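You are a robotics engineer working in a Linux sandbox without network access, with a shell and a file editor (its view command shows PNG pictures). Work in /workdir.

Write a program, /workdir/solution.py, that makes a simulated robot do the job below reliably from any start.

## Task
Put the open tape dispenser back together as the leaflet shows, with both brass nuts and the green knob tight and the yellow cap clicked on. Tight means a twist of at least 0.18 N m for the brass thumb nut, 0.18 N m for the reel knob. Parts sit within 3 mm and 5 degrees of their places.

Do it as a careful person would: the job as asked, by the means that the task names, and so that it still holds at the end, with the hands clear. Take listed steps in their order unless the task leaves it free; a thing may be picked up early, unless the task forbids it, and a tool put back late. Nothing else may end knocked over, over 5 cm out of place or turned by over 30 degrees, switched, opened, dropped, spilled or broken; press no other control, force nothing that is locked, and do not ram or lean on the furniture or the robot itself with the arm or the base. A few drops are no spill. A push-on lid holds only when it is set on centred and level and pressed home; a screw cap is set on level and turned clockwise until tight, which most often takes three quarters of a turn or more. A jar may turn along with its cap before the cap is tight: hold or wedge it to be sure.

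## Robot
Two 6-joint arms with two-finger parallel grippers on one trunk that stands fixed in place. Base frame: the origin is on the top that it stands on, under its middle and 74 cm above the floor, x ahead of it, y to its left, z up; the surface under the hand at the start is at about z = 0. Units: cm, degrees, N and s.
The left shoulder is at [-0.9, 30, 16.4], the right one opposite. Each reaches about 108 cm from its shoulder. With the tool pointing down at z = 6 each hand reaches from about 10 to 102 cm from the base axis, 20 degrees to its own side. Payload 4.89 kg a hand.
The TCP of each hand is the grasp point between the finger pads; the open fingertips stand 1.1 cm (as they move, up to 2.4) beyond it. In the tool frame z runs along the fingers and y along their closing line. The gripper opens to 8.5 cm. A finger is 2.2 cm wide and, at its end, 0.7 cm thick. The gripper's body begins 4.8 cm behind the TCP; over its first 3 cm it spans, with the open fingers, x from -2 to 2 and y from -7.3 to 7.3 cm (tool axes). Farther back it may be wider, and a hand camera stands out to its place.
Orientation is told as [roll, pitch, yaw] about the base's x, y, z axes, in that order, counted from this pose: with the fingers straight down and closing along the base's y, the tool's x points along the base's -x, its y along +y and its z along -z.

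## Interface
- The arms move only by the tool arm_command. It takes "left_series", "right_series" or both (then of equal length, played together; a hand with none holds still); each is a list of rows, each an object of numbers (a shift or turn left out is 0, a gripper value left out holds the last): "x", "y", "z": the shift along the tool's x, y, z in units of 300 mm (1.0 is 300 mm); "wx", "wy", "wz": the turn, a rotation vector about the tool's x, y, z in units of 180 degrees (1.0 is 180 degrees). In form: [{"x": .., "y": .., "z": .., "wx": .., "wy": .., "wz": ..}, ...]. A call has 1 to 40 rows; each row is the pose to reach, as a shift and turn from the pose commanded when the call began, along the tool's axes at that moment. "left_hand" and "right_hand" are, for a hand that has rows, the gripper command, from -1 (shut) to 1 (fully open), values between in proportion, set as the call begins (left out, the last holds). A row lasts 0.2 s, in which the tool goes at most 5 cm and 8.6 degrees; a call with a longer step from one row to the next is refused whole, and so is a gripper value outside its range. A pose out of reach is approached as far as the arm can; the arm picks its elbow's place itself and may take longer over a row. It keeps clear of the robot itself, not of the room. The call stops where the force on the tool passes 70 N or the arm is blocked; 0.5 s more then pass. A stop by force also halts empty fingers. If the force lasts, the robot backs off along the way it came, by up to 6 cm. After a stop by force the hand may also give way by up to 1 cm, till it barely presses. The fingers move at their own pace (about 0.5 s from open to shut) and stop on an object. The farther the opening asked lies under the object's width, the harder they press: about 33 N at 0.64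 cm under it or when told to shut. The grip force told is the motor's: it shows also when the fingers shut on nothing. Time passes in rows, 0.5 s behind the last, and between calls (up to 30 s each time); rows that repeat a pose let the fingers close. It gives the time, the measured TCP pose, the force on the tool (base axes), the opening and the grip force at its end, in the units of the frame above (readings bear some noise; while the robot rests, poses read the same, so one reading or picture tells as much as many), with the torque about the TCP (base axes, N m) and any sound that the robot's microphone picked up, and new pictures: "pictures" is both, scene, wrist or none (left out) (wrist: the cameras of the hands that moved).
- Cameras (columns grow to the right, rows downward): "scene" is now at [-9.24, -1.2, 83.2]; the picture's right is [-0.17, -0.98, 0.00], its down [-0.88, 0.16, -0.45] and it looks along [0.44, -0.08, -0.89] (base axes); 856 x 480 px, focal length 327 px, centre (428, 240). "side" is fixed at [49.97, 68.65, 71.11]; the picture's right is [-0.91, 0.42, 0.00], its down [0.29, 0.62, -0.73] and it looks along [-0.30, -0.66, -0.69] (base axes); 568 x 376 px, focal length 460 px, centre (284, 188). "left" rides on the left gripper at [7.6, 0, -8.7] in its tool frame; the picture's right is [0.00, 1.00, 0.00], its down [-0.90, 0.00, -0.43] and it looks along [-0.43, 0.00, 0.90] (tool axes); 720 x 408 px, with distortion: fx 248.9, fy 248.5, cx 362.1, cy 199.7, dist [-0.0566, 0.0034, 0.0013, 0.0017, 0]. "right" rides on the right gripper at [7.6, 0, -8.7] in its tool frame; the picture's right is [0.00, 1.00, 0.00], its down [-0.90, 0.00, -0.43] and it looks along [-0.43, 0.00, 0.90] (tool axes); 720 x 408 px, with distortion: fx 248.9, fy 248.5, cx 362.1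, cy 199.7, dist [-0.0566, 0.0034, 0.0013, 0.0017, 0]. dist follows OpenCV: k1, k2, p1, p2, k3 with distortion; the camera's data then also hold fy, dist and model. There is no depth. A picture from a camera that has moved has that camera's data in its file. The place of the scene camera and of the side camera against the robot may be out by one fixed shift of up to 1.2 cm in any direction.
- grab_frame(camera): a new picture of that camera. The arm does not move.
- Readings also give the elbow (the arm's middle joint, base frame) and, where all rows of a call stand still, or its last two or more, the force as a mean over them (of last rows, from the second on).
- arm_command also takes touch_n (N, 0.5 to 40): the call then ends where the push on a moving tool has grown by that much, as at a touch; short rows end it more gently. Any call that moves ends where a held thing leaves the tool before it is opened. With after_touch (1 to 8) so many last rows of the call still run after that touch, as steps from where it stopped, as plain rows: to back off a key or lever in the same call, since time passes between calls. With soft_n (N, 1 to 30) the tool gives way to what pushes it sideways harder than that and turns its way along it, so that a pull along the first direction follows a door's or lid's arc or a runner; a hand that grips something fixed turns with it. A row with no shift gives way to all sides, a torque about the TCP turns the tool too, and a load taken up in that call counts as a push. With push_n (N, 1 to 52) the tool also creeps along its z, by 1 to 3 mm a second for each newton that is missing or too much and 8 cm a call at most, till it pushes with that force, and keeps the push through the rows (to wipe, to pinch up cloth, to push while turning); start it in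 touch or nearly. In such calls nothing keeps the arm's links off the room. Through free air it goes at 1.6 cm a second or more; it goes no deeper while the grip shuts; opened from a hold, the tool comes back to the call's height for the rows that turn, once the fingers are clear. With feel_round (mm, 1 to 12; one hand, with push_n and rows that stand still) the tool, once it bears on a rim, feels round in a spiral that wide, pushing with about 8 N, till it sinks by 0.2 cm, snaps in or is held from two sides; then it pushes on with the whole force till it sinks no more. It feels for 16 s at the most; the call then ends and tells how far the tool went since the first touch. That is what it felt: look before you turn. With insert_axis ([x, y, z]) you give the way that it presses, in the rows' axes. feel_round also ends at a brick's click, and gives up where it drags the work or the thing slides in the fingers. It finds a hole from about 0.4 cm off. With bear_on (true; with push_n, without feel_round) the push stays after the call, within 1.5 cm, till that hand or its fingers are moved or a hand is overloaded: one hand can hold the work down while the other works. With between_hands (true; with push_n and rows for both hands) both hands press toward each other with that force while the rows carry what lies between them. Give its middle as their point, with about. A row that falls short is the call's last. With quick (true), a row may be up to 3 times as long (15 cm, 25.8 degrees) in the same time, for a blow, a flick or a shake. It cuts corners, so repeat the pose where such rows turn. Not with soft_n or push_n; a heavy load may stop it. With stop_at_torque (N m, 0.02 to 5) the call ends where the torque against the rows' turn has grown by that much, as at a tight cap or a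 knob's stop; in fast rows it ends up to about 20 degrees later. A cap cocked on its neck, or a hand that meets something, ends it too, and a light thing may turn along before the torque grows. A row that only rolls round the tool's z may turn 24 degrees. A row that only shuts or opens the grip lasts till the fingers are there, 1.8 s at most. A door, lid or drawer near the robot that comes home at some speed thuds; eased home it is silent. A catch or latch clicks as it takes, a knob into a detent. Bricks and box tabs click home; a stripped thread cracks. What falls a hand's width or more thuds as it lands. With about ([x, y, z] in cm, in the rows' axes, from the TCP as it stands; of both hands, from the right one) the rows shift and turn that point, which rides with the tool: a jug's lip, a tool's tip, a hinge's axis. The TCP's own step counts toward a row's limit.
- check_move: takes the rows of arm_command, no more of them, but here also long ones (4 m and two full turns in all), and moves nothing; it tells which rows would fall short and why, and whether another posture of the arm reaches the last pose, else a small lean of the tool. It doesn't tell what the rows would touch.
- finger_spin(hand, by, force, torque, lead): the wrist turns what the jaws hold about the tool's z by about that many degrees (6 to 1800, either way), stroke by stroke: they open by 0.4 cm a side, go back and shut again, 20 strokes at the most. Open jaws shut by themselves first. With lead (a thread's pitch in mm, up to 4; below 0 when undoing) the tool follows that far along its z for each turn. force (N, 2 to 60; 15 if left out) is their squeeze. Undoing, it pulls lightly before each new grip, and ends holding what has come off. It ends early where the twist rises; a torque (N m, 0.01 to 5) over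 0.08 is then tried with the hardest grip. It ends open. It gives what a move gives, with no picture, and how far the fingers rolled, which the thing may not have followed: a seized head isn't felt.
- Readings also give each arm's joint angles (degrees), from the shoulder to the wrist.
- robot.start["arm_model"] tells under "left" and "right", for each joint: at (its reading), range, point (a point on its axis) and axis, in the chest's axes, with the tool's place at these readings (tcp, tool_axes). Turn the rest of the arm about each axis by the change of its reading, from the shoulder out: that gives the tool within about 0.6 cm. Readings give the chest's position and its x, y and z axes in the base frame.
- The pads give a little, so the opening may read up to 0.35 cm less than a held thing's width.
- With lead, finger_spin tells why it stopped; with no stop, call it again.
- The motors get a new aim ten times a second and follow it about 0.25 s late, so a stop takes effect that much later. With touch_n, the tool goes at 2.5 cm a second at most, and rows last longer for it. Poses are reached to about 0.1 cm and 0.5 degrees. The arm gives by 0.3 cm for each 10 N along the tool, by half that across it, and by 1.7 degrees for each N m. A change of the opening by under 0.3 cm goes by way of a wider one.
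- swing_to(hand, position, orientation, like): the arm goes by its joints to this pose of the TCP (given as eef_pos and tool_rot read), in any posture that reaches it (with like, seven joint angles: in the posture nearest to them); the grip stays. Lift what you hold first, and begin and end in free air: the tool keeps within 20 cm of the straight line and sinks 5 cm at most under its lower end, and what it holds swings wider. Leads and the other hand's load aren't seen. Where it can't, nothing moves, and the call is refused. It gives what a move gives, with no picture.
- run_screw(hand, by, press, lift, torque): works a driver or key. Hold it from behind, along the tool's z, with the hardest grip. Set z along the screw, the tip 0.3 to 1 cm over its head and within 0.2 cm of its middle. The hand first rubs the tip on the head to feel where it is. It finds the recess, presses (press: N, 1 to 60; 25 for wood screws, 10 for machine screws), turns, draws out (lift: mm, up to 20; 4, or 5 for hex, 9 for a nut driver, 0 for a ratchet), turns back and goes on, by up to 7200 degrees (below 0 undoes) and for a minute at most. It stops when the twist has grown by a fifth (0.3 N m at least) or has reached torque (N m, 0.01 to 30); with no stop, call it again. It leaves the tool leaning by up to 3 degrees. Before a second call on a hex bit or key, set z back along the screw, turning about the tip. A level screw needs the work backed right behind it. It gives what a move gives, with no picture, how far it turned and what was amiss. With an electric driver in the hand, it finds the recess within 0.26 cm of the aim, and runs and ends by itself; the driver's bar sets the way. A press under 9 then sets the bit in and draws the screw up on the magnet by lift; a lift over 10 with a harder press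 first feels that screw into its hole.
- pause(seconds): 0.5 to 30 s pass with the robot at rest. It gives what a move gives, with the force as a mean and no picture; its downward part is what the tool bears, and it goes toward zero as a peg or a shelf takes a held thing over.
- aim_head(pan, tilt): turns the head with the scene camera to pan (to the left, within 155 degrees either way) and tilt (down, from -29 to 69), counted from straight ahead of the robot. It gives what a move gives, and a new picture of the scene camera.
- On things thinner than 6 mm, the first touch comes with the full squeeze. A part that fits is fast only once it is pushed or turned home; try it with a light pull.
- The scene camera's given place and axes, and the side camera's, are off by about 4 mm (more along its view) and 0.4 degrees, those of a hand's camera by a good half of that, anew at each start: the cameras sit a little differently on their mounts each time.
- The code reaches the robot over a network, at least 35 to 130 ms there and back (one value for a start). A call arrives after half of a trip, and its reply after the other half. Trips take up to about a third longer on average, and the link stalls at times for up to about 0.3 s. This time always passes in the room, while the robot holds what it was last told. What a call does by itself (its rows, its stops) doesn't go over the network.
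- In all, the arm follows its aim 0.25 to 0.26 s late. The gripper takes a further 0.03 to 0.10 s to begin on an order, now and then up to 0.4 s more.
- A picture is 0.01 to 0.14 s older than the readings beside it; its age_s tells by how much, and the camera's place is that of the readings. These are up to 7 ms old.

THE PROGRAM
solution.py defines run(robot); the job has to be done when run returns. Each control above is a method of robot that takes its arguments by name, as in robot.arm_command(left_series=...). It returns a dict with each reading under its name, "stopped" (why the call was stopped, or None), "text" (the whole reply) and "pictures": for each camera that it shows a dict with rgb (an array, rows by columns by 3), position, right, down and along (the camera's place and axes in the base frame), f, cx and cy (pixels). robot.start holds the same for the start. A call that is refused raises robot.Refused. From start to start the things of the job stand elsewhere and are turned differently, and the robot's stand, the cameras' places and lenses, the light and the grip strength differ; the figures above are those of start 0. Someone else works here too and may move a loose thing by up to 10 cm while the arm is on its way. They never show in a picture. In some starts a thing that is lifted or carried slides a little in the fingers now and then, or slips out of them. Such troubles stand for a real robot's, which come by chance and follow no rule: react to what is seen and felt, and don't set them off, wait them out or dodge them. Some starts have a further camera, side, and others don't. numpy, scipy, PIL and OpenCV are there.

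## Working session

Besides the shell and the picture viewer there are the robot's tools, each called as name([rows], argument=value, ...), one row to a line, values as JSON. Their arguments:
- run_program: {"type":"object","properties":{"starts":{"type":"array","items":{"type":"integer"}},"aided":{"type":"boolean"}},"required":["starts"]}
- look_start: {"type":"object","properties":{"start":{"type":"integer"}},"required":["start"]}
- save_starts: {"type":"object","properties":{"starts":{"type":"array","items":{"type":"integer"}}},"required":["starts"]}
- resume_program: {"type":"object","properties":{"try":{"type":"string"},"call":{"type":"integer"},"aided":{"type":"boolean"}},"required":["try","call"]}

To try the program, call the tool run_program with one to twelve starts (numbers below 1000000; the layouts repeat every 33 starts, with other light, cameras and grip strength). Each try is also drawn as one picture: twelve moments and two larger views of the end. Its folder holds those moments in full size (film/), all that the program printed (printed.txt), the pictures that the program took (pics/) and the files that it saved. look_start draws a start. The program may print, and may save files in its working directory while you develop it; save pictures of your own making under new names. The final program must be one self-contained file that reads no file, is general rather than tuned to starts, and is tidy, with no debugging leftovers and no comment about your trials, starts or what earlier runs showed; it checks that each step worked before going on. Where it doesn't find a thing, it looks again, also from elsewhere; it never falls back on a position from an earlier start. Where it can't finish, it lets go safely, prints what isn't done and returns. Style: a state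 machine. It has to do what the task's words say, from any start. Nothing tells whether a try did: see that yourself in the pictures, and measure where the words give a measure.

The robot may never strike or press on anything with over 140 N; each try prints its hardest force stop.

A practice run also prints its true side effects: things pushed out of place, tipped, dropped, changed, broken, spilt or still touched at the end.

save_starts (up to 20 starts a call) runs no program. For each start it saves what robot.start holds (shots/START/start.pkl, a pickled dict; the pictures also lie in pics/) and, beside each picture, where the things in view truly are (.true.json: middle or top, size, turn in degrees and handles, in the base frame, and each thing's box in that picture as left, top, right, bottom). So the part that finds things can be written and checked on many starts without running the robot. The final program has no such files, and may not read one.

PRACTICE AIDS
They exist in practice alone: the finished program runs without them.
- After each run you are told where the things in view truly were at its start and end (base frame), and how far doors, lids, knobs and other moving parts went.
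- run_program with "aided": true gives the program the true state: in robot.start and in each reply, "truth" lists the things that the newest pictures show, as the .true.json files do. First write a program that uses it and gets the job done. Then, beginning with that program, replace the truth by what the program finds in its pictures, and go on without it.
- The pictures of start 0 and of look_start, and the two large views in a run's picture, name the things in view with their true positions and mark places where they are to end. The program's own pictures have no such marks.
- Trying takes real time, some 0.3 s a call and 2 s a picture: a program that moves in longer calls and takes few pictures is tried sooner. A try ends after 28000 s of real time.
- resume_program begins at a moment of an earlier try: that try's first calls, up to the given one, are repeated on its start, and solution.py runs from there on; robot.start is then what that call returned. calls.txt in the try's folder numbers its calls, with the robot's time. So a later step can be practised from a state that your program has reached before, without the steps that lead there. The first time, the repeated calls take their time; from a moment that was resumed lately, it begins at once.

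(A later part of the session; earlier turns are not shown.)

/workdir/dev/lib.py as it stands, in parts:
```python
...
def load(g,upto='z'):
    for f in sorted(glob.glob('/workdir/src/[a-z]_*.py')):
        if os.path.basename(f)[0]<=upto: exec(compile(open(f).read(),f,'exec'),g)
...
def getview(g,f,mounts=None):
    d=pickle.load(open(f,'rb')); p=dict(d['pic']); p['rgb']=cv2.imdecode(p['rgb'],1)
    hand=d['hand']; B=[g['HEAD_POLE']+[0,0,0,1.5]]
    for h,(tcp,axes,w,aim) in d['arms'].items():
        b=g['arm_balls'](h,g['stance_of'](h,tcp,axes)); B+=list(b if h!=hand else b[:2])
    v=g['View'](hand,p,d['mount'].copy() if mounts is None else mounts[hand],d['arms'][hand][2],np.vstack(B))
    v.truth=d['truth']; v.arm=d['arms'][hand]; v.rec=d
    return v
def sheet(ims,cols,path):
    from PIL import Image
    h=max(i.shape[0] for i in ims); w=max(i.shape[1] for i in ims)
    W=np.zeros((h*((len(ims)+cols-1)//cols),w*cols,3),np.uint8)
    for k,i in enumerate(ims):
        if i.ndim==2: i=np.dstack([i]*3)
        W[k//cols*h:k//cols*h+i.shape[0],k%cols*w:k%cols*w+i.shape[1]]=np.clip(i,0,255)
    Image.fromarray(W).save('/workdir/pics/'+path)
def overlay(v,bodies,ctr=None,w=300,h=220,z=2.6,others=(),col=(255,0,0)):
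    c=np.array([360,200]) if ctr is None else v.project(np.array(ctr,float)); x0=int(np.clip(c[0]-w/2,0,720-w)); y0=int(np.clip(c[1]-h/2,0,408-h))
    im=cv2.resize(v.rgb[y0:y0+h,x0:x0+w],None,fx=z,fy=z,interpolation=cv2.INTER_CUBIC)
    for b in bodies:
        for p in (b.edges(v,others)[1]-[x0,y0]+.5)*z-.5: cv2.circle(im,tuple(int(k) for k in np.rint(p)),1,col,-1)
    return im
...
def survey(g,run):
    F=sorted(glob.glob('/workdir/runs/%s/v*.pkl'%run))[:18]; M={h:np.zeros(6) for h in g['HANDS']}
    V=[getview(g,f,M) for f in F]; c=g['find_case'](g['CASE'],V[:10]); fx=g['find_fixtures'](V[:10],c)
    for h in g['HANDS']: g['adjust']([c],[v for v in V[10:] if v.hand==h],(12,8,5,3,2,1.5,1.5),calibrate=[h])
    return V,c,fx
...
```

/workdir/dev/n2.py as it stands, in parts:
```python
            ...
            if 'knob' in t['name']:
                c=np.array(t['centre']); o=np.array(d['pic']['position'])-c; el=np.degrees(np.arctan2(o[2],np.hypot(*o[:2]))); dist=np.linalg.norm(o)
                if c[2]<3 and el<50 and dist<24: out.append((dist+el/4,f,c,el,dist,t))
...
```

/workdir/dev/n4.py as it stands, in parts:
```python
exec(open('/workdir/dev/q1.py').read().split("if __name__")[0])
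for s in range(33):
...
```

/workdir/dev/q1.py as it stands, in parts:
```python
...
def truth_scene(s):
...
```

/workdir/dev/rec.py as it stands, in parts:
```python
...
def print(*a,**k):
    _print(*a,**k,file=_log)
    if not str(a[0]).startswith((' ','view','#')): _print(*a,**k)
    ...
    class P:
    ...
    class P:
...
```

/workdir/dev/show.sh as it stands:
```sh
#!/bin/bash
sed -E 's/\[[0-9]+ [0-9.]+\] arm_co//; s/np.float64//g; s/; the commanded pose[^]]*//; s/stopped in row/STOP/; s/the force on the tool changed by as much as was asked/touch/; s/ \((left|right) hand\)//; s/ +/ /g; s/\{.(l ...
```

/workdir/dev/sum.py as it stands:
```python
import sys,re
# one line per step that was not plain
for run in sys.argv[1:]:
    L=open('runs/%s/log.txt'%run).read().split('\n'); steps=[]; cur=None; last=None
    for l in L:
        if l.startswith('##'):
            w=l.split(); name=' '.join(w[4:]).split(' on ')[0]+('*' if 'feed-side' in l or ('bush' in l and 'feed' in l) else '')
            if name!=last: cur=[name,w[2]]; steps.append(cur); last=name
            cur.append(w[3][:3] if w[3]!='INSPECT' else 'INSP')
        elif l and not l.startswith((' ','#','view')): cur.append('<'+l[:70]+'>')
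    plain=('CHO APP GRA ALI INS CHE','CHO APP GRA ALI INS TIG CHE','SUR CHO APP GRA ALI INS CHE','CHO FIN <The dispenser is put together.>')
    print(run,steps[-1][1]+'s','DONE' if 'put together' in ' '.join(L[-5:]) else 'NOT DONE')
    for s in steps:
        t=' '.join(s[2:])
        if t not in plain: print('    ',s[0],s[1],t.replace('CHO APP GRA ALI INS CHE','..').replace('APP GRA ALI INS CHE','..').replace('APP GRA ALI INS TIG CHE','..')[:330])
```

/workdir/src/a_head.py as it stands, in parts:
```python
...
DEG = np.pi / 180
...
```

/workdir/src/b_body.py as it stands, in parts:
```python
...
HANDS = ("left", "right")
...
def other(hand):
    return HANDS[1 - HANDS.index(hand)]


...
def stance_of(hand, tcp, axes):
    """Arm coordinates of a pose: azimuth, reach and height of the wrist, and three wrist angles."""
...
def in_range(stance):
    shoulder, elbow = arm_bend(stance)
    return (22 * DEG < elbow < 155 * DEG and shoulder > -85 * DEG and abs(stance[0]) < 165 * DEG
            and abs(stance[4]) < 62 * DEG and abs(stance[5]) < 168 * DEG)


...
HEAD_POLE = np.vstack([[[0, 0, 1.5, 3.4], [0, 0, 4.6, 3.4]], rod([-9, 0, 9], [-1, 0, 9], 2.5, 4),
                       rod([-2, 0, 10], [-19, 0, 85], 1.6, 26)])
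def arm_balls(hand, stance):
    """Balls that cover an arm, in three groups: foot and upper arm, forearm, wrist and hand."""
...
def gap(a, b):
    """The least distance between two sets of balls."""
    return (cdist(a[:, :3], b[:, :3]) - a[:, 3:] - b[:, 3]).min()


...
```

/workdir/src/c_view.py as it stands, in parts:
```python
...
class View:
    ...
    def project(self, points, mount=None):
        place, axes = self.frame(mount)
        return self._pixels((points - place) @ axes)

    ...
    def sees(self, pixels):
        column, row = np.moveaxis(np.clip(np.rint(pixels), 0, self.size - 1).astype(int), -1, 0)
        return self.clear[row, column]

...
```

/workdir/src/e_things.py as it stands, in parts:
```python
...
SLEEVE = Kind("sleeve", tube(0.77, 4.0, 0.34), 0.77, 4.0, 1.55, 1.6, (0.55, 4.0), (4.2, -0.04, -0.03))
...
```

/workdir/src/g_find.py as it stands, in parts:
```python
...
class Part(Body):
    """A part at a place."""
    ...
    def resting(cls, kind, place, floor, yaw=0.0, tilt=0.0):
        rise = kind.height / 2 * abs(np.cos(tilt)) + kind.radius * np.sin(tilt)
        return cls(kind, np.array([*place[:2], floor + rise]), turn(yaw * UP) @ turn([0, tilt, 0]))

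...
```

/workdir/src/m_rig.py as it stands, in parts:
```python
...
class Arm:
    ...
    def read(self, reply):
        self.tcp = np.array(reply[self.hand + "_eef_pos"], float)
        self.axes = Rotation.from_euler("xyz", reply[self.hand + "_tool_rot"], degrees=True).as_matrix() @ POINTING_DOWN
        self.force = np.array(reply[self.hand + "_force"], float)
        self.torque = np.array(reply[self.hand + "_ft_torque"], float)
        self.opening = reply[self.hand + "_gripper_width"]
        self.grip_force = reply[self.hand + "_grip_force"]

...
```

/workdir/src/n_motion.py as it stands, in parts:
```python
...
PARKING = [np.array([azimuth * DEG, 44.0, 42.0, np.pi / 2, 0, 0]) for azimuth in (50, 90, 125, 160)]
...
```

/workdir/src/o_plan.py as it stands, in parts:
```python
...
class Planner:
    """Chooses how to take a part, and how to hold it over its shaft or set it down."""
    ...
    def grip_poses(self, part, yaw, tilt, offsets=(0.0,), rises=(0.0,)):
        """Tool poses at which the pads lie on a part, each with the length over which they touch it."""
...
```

```bash
cd /workdir; grep -n "^##\|^#\|^view\|No way" runs/026_start26/log.txt | cut -c1-150 | awk '/APPROACH sleeve/{f=1} f' | grep -v "view [0-9]* [a-z]* true.*" | head -30; echo; grep -n "^##\|^#\|No way" runs/026_start17/log.txt | cut -c1-150 | awk '/CHOOSE sleeve/{f=1} f' | head -60
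```

```text
196:## 126 298 APPROACH sleeve on the pinch-side stud
200:# approach True [24.3  37.85  2.  ] [-0.12 -0.02  0.  ] 0.76
201:## 129 304 GRASP sleeve on the pinch-side stud
207:# grip [-0.07  0.04  0.  ] 0.0 0.49
208:## 134 310 ALIGN sleeve on the pinch-side stud
211:# grip [-0.  0. -0.] 0.2 0.39
212:# case [0.   0.01 0.  ] 0.07 0.77
213:## 136 314 INSERT sleeve on the pinch-side stud
215:# engage [ 0.04  0.01 13.19]
218:# inserted 4.99 5.0
221:## 141 327 CHECK sleeve on the pinch-side stud
223:# case [ 0.   -0.02  0.  ] 0.01 0.76
224:# check 1 5.1 5.0 0.58
225:## 142 327 CHOOSE sleeve on the feed-side stud
226:## 142 327 APPROACH sleeve on the feed-side stud
231:# approach True [48.57  0.06  2.  ] [ 0.1 -0.6  0. ] -0.25
232:## 146 344 INSPECT sleeve on the feed-side stud
241:# inspect 4 [47.9   2.14  0.77] 90.0 -0.08
242:## 154 368 SURVEY sleeve on the feed-side stud
263:# survey case [32.29 -5.45  0.  ] 0.55
264:## 174 400 CHOOSE sleeve on the feed-side stud
265:## 174 400 APPROACH sleeve on the feed-side stud
268:# approach False [43.66 -2.88  2.  ] [-0.11  0.01  0.  ] 0.33
269:## 176 436 INSPECT sleeve on the feed-side stud
278:# inspect 4 [43.72 -2.88  2.  ] 0.0 0.43
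279:## 184 453 APPROACH sleeve on the feed-side stud
280:No way in approach: no room to grip the sleeve
281:## 184 453 SURVEY sleeve on the feed-side stud
302:# survey case [32.3  -5.41  0.  ] 0.55
303:## 204 507 CHOOSE sleeve on the feed-side stud

215:## 142 318 CHOOSE sleeve on the pinch-side stud
216:## 142 318 INSPECT sleeve on the pinch-side stud
217:# inspect 0 [20.25 43.54  2.  ] 0.0 -0.4
218:## 142 318 SURVEY sleeve on the pinch-side stud
240:# survey case [29.86 14.86  0.  ] 0.61
241:## 163 358 CHOOSE sleeve on the pinch-side stud
242:## 163 358 INSPECT sleeve on the pinch-side stud
243:# inspect 0 [20.25 43.51  2.  ] 0.0 -0.4
244:## 163 358 SURVEY sleeve on the pinch-side stud
265:# survey case [29.86 14.87  0.  ] 0.61
266:## 183 415 CHOOSE sleeve on the pinch-side stud
267:## 183 415 INSPECT sleeve on the pinch-side stud
268:# inspect 0 [20.28 43.7   2.  ] 0.0 -0.4
269:## 183 415 SURVEY sleeve on the pinch-side stud
290:# survey case [29.84 14.86  0.  ] 0.6
291:## 203 485 CHOOSE sleeve on the pinch-side stud
292:## 203 485 INSPECT sleeve on the pinch-side stud
302:# inspect 4 [30.72 26.88  0.77] 90.0 0.43
303:## 212 544 APPROACH sleeve on the pinch-side stud
307:# approach False [30.75 26.88  0.77] [0.06 0.   0.  ] 0.45
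308:## 215 560 GRASP sleeve on the pinch-side stud
315:# grip [-0.03  0.    0.  ] 90.0 0.45
316:## 221 566 SET_DOWN sleeve on the pinch-side stud
321:## 225 576 INSPECT sleeve on the pinch-side stud
331:# inspect 4 [27.74 -5.92  0.77] 90.0 0.53
332:## 234 604 APPROACH sleeve on the pinch-side stud
335:# approach False [27.76 -5.95  0.77] [ 0.02 -0.02  0.  ] 0.5
336:## 236 609 GRASP sleeve on the pinch-side stud
341:# grip [-0.    0.   -0.01] 90.0 0.39
342:## 240 614 SET_DOWN sleeve on the pinch-side stud
347:## 244 627 APPROACH sleeve on the pinch-side stud
350:# approach True [28.04 -5.99  2.  ] [-0.05  0.03  0.  ] 0.68
351:## 246 632 GRASP sleeve on the pinch-side stud
357:# grip [0.04 0.03 0.  ] 0.0 0.41
358:## 251 638 ALIGN sleeve on the pinch-side stud
361:# grip [ 0.    0.   -0.01] 0.28 0.34
362:# case [0.   0.04 0.  ] 0.06 0.82
363:## 253 641 INSERT sleeve on the pinch-side stud
365:# engage [-0.04 -0.03 13.25]
368:# inserted 4.95 5.0
371:## 258 654 CHECK sleeve on the pinch-side stud
373:# case [0.01 0.   0.  ] 0.01 0.78
374:# check 1 5.0 5.0 0.69
375:## 259 654 CHOOSE sleeve on the feed-side stud
376:## 259 654 INSPECT sleeve on the feed-side stud
377:# inspect 0 [20.26 43.56  2.  ] 0.0 -0.4
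378:## 259 654 SURVEY sleeve on the feed-side stud
400:# survey case [29.85 14.85  0.  ] 0.62
401:## 280 692 CHOOSE sleeve on the feed-side stud
402:## 280 692 INSPECT sleeve on the feed-side stud
403:# inspect 0 [20.22 43.54  2.  ] 0.0 -0.4
404:## 280 692 SURVEY sleeve on the feed-side stud
425:# survey case [29.87 14.85  0.  ] 0.63
426:## 300 757 CHOOSE sleeve on the feed-side stud
427:## 300 757 INSPECT sleeve on the feed-side stud
428:# inspect 0 [20.21 44.01  2.  ] 0.0 -0.4
429:## 300 757 SURVEY sleeve on the feed-side stud
450:# survey case [29.85 14.84  0.  ] 0.58
451:## 320 818 CHOOSE sleeve on the feed-side stud
452:## 320 818 INSPECT sleeve on the feed-side stud
```

```bash
cd /workdir; grep -n "^view" runs/026_start26/log.txt | sed -n 36,62p | cut -c1-90 | tr '\n' ';'; cat > dev/n5.py <<'E'
import sys; sys.path[:0]=['/workdir/dev']
import lib; lib.load(globals(),'g')
from lib import *
# n5.py run x y z size n [first last]: closest views of a place
run=sys.argv[1]; c=np.array(sys.argv[2:5],float); w=int(sys.argv[5]); n=int(sys.argv[6]); a,b=map(int,sys.argv[7:9]) if len(sys.argv)>7 else (0,999); out=[]
for f in sorted(glob.glob('runs/%s/v*.pkl'%run))[a:b]:
    d=pickle.load(open(f,'rb')); out.append((np.linalg.norm(np.array(d['pic']['position'])-c),f))
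ims=[]
for dist,f in sorted(out):
    v=getview(globals(),f); p=v.project(c)
    if v.sees(p):
        im=overlay(v,[],c,w,w,360/w); cv2.putText(im,f[-7:-4]+' %.0f'%dist,(3,18),0,.6,(255,0,255),2); ims.append(im)
    if len(ims)==n: break
sheet(ims,4,'a.png')
E
python3 dev/n5.py 026_start26 43.8 -2.8 2 130 4 50 70; cp pics/a.png pics/b.png; python3 dev/n5.py 026_start17 21.7 44.6 0.8 100 4 0 18; python3 -c "
from PIL import Image
a=Image.open('pics/a.png');b=Image.open('pics/b.png');c=Image.new('RGB',(1440,720));c.paste(b,(0,0));c.paste(a,(0,360));c.save('pics/a.png')"
```

```text
136:view 35 left true [40.0, -3.6, 5.5] tilt 0 off(tool) [-13.31  23.01  -5.01];142:view 36 left true [39.2, 42.9, 1.5] tilt 0 off(tool) [0.02 0.07 0.  ];149:view 37 left true [39.2, 42.9, 1.5] tilt 0 off(tool) [-0.05 -0.    0.  ];153:view 38 left true [40.1, -6.1, 14.1] tilt 0 off(tool) [-0.01 -0.04  0.04];164:view 39 left true [40.2, -6.0, 7.4] tilt 0 off(tool) [-46.52 -15.1   -5.71];171:view 40 right true [17.7, 30.6, 1.5] tilt 0 off(tool) [-0.1   0.11 -0.  ];177:view 41 right true [17.6, 30.6, 1.5] tilt 0 off(tool) [-0.09  0.05 -0.  ];181:view 42 right true [40.2, -3.5, 13.9] tilt 0 off(tool) [-0.04 -0.01 -0.04];192:view 43 right true [40.0, -3.5, 7.4] tilt 0 off(tool) [ 35.52 -19.94  -5.65];199:view 44 right true [24.4, 38.0, 2.0] tilt 0 off(tool) [-0.11  0.05  0.  ];206:view 45 right true [24.3, 38.0, 2.0] tilt 0 off(tool) [-0.14  0.    0.  ];210:view 46 right true [40.5, -10.4, 14.9] tilt 0 off(tool) [-0.06 -0.01  0.02];222:view 47 right true [48.4, 0.7, 2.0] tilt 0 off(tool) [ 12.06 -42.64   0.2 ];230:view 48 left true [43.8, -2.8, 2.0] tilt 0 off(tool) [ 2.32 -5.33 -0.01];234:view 49 left true [43.8, -2.8, 2.0] tilt 0 off(tool) [-5.   -2.33 -1.82];236:view 50 left true [43.8, -2.8, 2.0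] tilt 0 off(tool) [ 2.31 -5.33 -0.01];238:view 51 left true [43.8, -2.8, 2.0] tilt 0 off(tool) [5.   2.32 1.84];240:view 52 left true [43.8, -2.8, 2.0] tilt 0 off(tool) [-4.    4.22 -0.01];244:view 53 left true [43.8, -2.8, 2.0] tilt 0 off(tool) [-3.63 -4.48 -0.7 ];246:view 54 left true [43.8, -2.8, 2.0] tilt 0 off(tool) [ 1.08 -5.7   0.43];248:view 55 left true [43.8, -2.8, 2.0] tilt 0 off(tool) [ 5.28 -2.13  1.15];250:view 56 left true [43.8, -2.8, 2.0] tilt 0 off(tool) [3.47 4.56 0.97];252:view 57 left true [43.8, -2.8, 2.0] tilt 0 off(tool) [-2.24  5.33 -0.58];254:view 58 right true [43.8, -2.8, 2.0] tilt 0 off(tool) [3.17 4.84 0.59];256:view 59 right true [43.8, -2.8, 2.0] tilt 0 off(tool) [5.36 0.56 2.17];258:view 60 right true [43.8, -2.8, 2.0] tilt 0 off(tool) [ 3.55 -4.54  0.76];260:view 61 right true [43.8, -2.8, 2.0] tilt 0 off(tool) [-3.16 -4.79 -0.89];
```

View /workdir/pics/a.png

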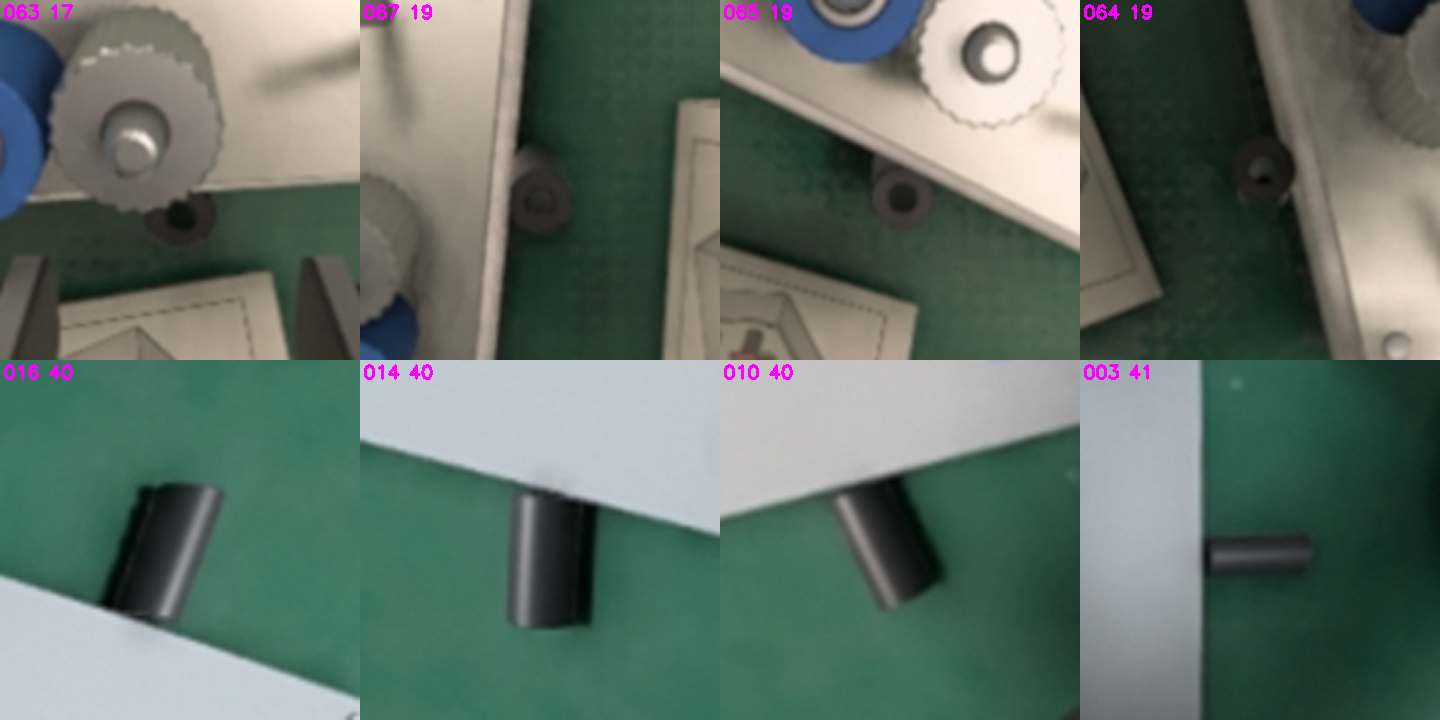

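```bash
cd /workdir; cat > dev/n6.py <<'E'
exec(open('/workdir/dev/q1.py').read().split("if __name__")[0])
S=truth_scene(17)[0]; P=Planner(S)
for p in S.parts:
    if p.tipped: print(p.kind.name,p.centre,p.axes[:,2])
p=Part.resting(SLEEVE,[21.7,44.6],0,np.pi/2,np.pi/2)
for hand in HANDS:
  for yaw in (90,60,45,120,135,-90,-60,-45,-120,-135,0,180):
    o=[]
    for t in (-52,-40,-24,24,39):
        pose=next(P.grip_poses(p,yaw*DEG,t*DEG))[0]; s=stance_of(hand,*pose)
        if not in_range(s): continue
        u,f,l=arm_balls(hand,s); A=np.vstack([u[5:],f,l]); G=[gap(A,np.vstack(arm_balls(other(hand),k))) for k in PARKING]
        o.append('t%d: other %.1f pole %.1f self %.1f %.1f'%(t,max(G),gap(A,HEAD_POLE),gap(l[3:],np.vstack([u,f[:8]])),gap(l[:3],u)))
    if o: print(hand,yaw,o)
import pickle
print(pickle.load(open('shots/17/start.pkl','rb'))['arm_model']['left'])
E
python3 dev/n6.py | cut -c1-1500
```

```text
sleeve [21.7 44.6  0.7] [-0.017  1.     0.   ]
sleeve [30.8 26.9  0.7] [0.998 0.07  0.   ]
left 90 ['t-52: other 68.9 pole 34.5 self -0.3 9.4']
left 60 ['t-52: other 64.9 pole 31.6 self 5.2 13.9', 't-40: other 59.5 pole 31.7 self 1.9 10.3']
left 45 ['t-52: other 62.5 pole 29.0 self 7.2 15.3', 't-40: other 59.4 pole 29.3 self 3.8 11.6']
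left 135 ['t39: other 55.3 pole 20.1 self 7.0 7.9']
left -60 ['t-52: other 55.3 pole 19.0 self 6.6 9.2']
left -45 ['t-52: other 55.5 pole 19.4 self 7.5 12.0', 't-40: other 55.4 pole 20.0 self 7.1 8.2']
left 0 ['t-52: other 57.3 pole 22.9 self 8.1 16.2', 't-40: other 56.8 pole 23.5 self 7.1 12.4', 't-24: other 50.9 pole 18.9 self 2.8 6.8']
left 180 ['t24: other 50.9 pole 18.9 self 6.3 6.8', 't39: other 56.5 pole 23.6 self 7.6 12.1']
right 90 ['t24: other 2.9 pole 5.7 self 15.2 28.1', 't39: other 3.1 pole 6.8 self 14.3 28.1']
right 60 ['t24: other 1.9 pole 3.2 self 14.5 28.1', 't39: other 0.8 pole 2.7 self 13.1 28.1']
right 45 ['t24: other -0.0 pole 2.0 self 14.3 28.1', 't39: other -1.1 pole 0.7 self 12.8 28.1']
right 120 ['t24: other 5.1 pole 7.5 self 15.9 28.1', 't39: other 6.2 pole 9.9 self 15.8 28.1']
right 135 ['t24: other 6.0 pole 8.0 self 16.2 28.1', 't39: other 7.0 pole 10.7 self 16.5 28.1']
right -90 ['t-52: other 3.3 pole 7.5 self 13.0 27.4', 't-40: other 3.1 pole 6.9 self 14.2 28.1', 't-24: other 2.9 pole 5.7 self 15.2 28.1']
right -60 ['t-52: other 6.6 pole 11.9 self 15.3 28.1', 't-40: other 5.8 pole 10.0 self 15.8 28.1', 't-24: other 2.5 pole 7.5 self 15.9 28.1']
right -45 ['t-52: other 7.5 pole 12.8 self 16.4 28.1', 't-40: other 6.0 pole 10.9 self 16.5 28.1', 't-24: other 2.2 pole 8.0 self 16.2 28.1']
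right -135 ['t-52: other -1.2 pole -1.2 self 11.0 28.1', 't-40: other -1.0 pole 0.6 self 12.7 28.1', 't-24: other -0.0 pole 2.0 self 14.3 28.1']
right 0 ['t24: other -4.9 pole -1.6 self 14.0 28.1', 't39: other -7.1 pole -4.3 self 13.2 28.1']
right 180 ['t-52: other -7.4 pole -6.7 self 12.5 28.1', 't-40: other -7.1 pole -4.5 self 13.2 28.1', 't-24: other -3.7 pole -1.6 self 14.0 28.1']
{'at': [-73.98, -11.48, 0.0, 102.18, 90.71, 90.0, -73.97], 'range': [[-170.0, 170.0], [-95.0, 112.0], [0.0, 0.0], [2.0, 164.0], [-66.0, 273.0], [-170.0, 170.0], [-175.0, 175.0]], 'point': [[6.0, 42.0, 0.0], [19.26, 38.19, 0.0], [19.26, 38.19, 0.0], [4.34, 33.68, 41.65], [15.16, 71.35, 41.17], [27.36, 67.84, 41.17], [30.12, 77.46, 31.17]], 'axis': [[0.0, 0.0, -1.0], [-0.9611, 0.276, 0.0], [0.0, 0.0, 0.0], [-0.9611, 0.276, 0.0], [0.9611, -0.276, 0.0], [0.276, 0.9611, 0.0001], [0.0, -0.0001, 1.0]], 'slides': [False, False, False, False, False, False, False], 'tcp': [30.13, 77.46, 16.97], 'tool_axes': [[-1.0, 0.0, 0.0], [0.0, 1.0, 0.0001], [0.0, 0.0001, -1.0]]}
```

```bash
cd /workdir; cat > dev/moves.py <<'E'
import sys; sys.path[:0]=['/workdir/dev']
import lib,glob,pickle,numpy as np
for run in sys.argv[1:]:
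    seen={}; out=[]
    for f in sorted(glob.glob(run+'/v*.pkl')):
        d=pickle.load(open(f,'rb')); tcps=[a[0] for a in d['arms'].values()]
        for t in d['truth'] or []:
            c=np.array(t['centre']); L=seen.setdefault(t['name'],[])
            if c[2]<4.5 or 'case' in t['name']:
                if not any(np.linalg.norm(c-o)<1.2 for o in L):
                    if int(f[-7:-4])>17: out.append((int(f[-7:-4]),t['name'].split()[-1],c[:2].tolist(),t.get('tilt'),'d%.0f'%min([np.linalg.norm(c-o) for o in L]+[99])))
                    L.append(c)
    print(run[5:],str(out).replace("'",''))
E
python3 dev/moves.py runs/024* runs/025* runs/026*; python3 dev/sum.py runs/026_start{0,3,5,7,9,11} 2>&1 | cut -c1-400 | head -40; sed -n 486,500p runs/026_start21/log.txt | dev/show.sh /dev/stdin 330
```

```text
024_start0 []
024_start10 [(56, spool, [18.0, 12.1], 0, d7)]
024_start2 [(46, nut, [24.1, 23.8], 0, d7), (47, nut, [23.2, 24.9], 0, d1)]
025_start10 []
026_start0 [(36, roller, [35.9, 35.0], 180, d35), (46, sleeve, [40.2, 34.2], 0, d7), (85, flange, [36.2, -50.0], 0, d3), (91, knob, [36.2, -44.1], 0, d14)]
026_start11 [(56, nut, [18.1, 14.1], 0, d12)]
026_start17 [(33, bush, [15.9, -4.1], 0, d60), (85, sleeve, [27.8, -5.9], 90, d33), (91, sleeve, [28.1, -6.0], 0, d1)]
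026_start18 []
026_start19 []
026_start21 [(32, roller, [35.8, 48.0], 0, d7), (50, sleeve, [38.0, 43.9], 0, d7), (64, nut, [45.9, 7.2], 0, d4), (88, nut, [42.5, 7.4], 180, d3)]
026_start26 [(32, bush, [16.1, 8.0], 0, d14), (48, sleeve, [43.8, -2.8], 0, d6), (48, roll, [57.5, -45.4], 0, d6)]
026_start3 [(20, bush, [42.0, 50.1], 0, d3), (34, roller, [35.7, 50.4], 0, d3), (40, roller, [36.1, 50.1], 0, d9), (70, cap, [16.0, 8.0], 0, d6)]
026_start30 [(28, bush, [40.2, 43.7], 0, d27)]
026_start5 [(36, roller, [17.9, 14.1], 0, d28), (42, roller, [18.2, 14.2], 0, d31)]
026_start7 [(18, bush, [32.6, 21.3], 0, d8), (83, cap, [42.4, -17.9], 0, d40), (101, knob, [36.0, -44.0], 0, d11)]
026_start9 [(28, bush, [42.0, 49.8], 0, d12)]
Traceback (most recent call last):
  File "/workdir/dev/sum.py", line 4, in <module>
    L=open('runs/%s/log.txt'%run).read().split('\n'); steps=[]; cur=None; last=None
      ~~~~^^^^^^^^^^^^^^^^^^^^^^^
FileNotFoundError: [Errno 2] No such file or directory: 'runs/runs/026_start0/log.txt'
## 320 814 INSERT thumb nut on the feed-side stud
 815.5 l n2 {'touch_n': 5} -> [48.99 2.54 14.15] [-0.2, -0.1, -2.2] F[-1.5 -0.5 0. ] T[0.01 0. 0.01] w2.58 g36 
 816.5 l n2 {'touch_n': 5} -> [49.12 2.44 14.23] [-0.2, -0.1, -2.2] F[0.1 -0.6 -1.1] T[-0.01 -0.02 0. ] w2.58 g36 
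 817.4 l n2 {'touch_n': 5} -> [49.01 2.45 14.22] [-0.2, -0.1, -2.2] F[-0.4 0.3 -0.5] T[0.02 0.03 0.01] w2.58 g36 
# engage [0.05 0.03 12. ]
 818.6 l n2 {'touch_n': 6} -> [49.01 2.45 13.54] [-0.2, -0.1, -2.2] F[-0.6 0.2 0.6] T[-0.02 0.02 0. ] w2.53 g36 ["STOP 1: touch]
 821.4 l n2 {'push_n': 10, 'feel_round': 4} -> [48.9 2.47 12.23] [-0.1, 0.2, -2.2] F[0. -0.2 0.7] T[0.03 -0.02 0.01] w2.53 g36 ['went: [-0.11, 0.02, -1.22]', 'STOP 2: it sank and bears again, or is held from two sides]
# inserted 9.26 10.1
## 325 821 TIGHTEN thumb nut on the feed-side stud
 882.0 finger_spin l n0 {'hand': 'left', 'by': 1800, 'force': 15, 'torque': 0.3, 'lead': 1.0} -> [49.06 2.44 12.21] [-0.9, -0.2, 177.1] F[-0.2 0.3 -0.1] T[0.01 0. 0.02] w3.85 g0 ['fingers rolled: 1080.0', 'strokes: 7']
 951.0 finger_spin l n0 {'hand': 'left', 'by': 1800, 'force': 15, 'torque': 0.3, 'lead': 1.0} -> [49.15 2.42 12.32] [-1.3, -0.1, 176.1] F[0.1 0.6 -1.2] T[0.01 0.02 0. ] w3.85 g0 ['fingers rolled: 1080.0', 'strokes: 7']
 1019.7 finger_spin l n0 {'hand': 'left', 'by': 1800, 'force': 15, 'torque': 0.3, 'lead': 1.0} -> [49.2 2.37 12.55] [-1.7, -0.4, 175.8] F[0.1 -0.3 -0.4] T[0.02 -0.01 -0.01] w3.85 g0 ['fingers rolled: 1080.0', 'strokes: 7']
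 1084.8 finger_spin l n0 {'hand': 'left', 'by': 1800, 'force': 15, 'torque': 0.3, 'lead': 1.0} -> [49.1 2.37 13.05] [1.0, 0.3, -5.4] F[0.4 0. 0.6] T[-0.01 0.01 0.02] w1.38 g36 ['fingers rolled: 720.0', 'strokes: 5', 'stopped: the grip shut on nothing']
 1086.4 l n4 h-0.07 -> [49.1 2.37 13.05] [1.0, 0.3, -5.4] F[-0.3 0.4 -0.4] T[-0.02 0.04 0.03] w3.96 g0 
 1087.6 l n3 -> [49.09 2.37 15.83] [1.0, 0.3, -5.4] F[-0.2 0.2 0.1] T[-0.03 -0.02 -0.01] w3.96 g0 
```

```bash
cd /workdir; cat > dev/slides.py <<'E'
import sys,re,glob,numpy as np
for run in sys.argv[1:]:
    L=open(run+'/log.txt').read().split('\n'); st=None; out=[]; ins=[]
    for i,l in enumerate(L):
        if l.startswith('##'): st=l.split()[3]; what=' '.join(l.split()[4:6])
        if l.startswith('view') and st=='ALIGN' and 'off(tool)' in l:
            o=np.array(l.split('off(tool)')[1].strip(' []').split(),float); t=float(l.split('tilt')[1].split()[0])
            if (np.abs(o).max()>.2 or min(t,180-t)>3) and np.abs(o).max()<3: out.append((what,o.tolist(),t,L[i+1][7:]))
        if l.startswith('# inserted') and ('nut' in what or 'knob' in what): ins.append(round(float(l.split()[2])-float(l.split()[3]),2))
    print(run[5:],ins,out)
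E
python3 dev/slides.py runs/02[4-6]*
```

```text
024_start0 [] []
024_start10 [0.04, 0.05, -0.02] []
024_start2 [0.03, 0.06, -0.03] []
025_start10 [] []
026_start0 [0.0, -0.05, -0.04] []
026_start11 [0.04, -0.03, -0.01] []
026_start17 [] []
026_start18 [] []
026_start19 [0.14, 0.06] []
026_start21 [0.06, -0.84] []
026_start26 [] []
026_start3 [0.04, 0.09, -0.04] []
026_start30 [] []
026_start5 [-0.12, -0.23, -0.08] []
026_start7 [0.0, 0.04, -0.09] []
026_start9 [0.09, 0.12, -0.03] [('bridge bar', [-0.08, -0.05, 0.24], 0.0, '[0.   0.   0.14] 0.22 0.8')]
```

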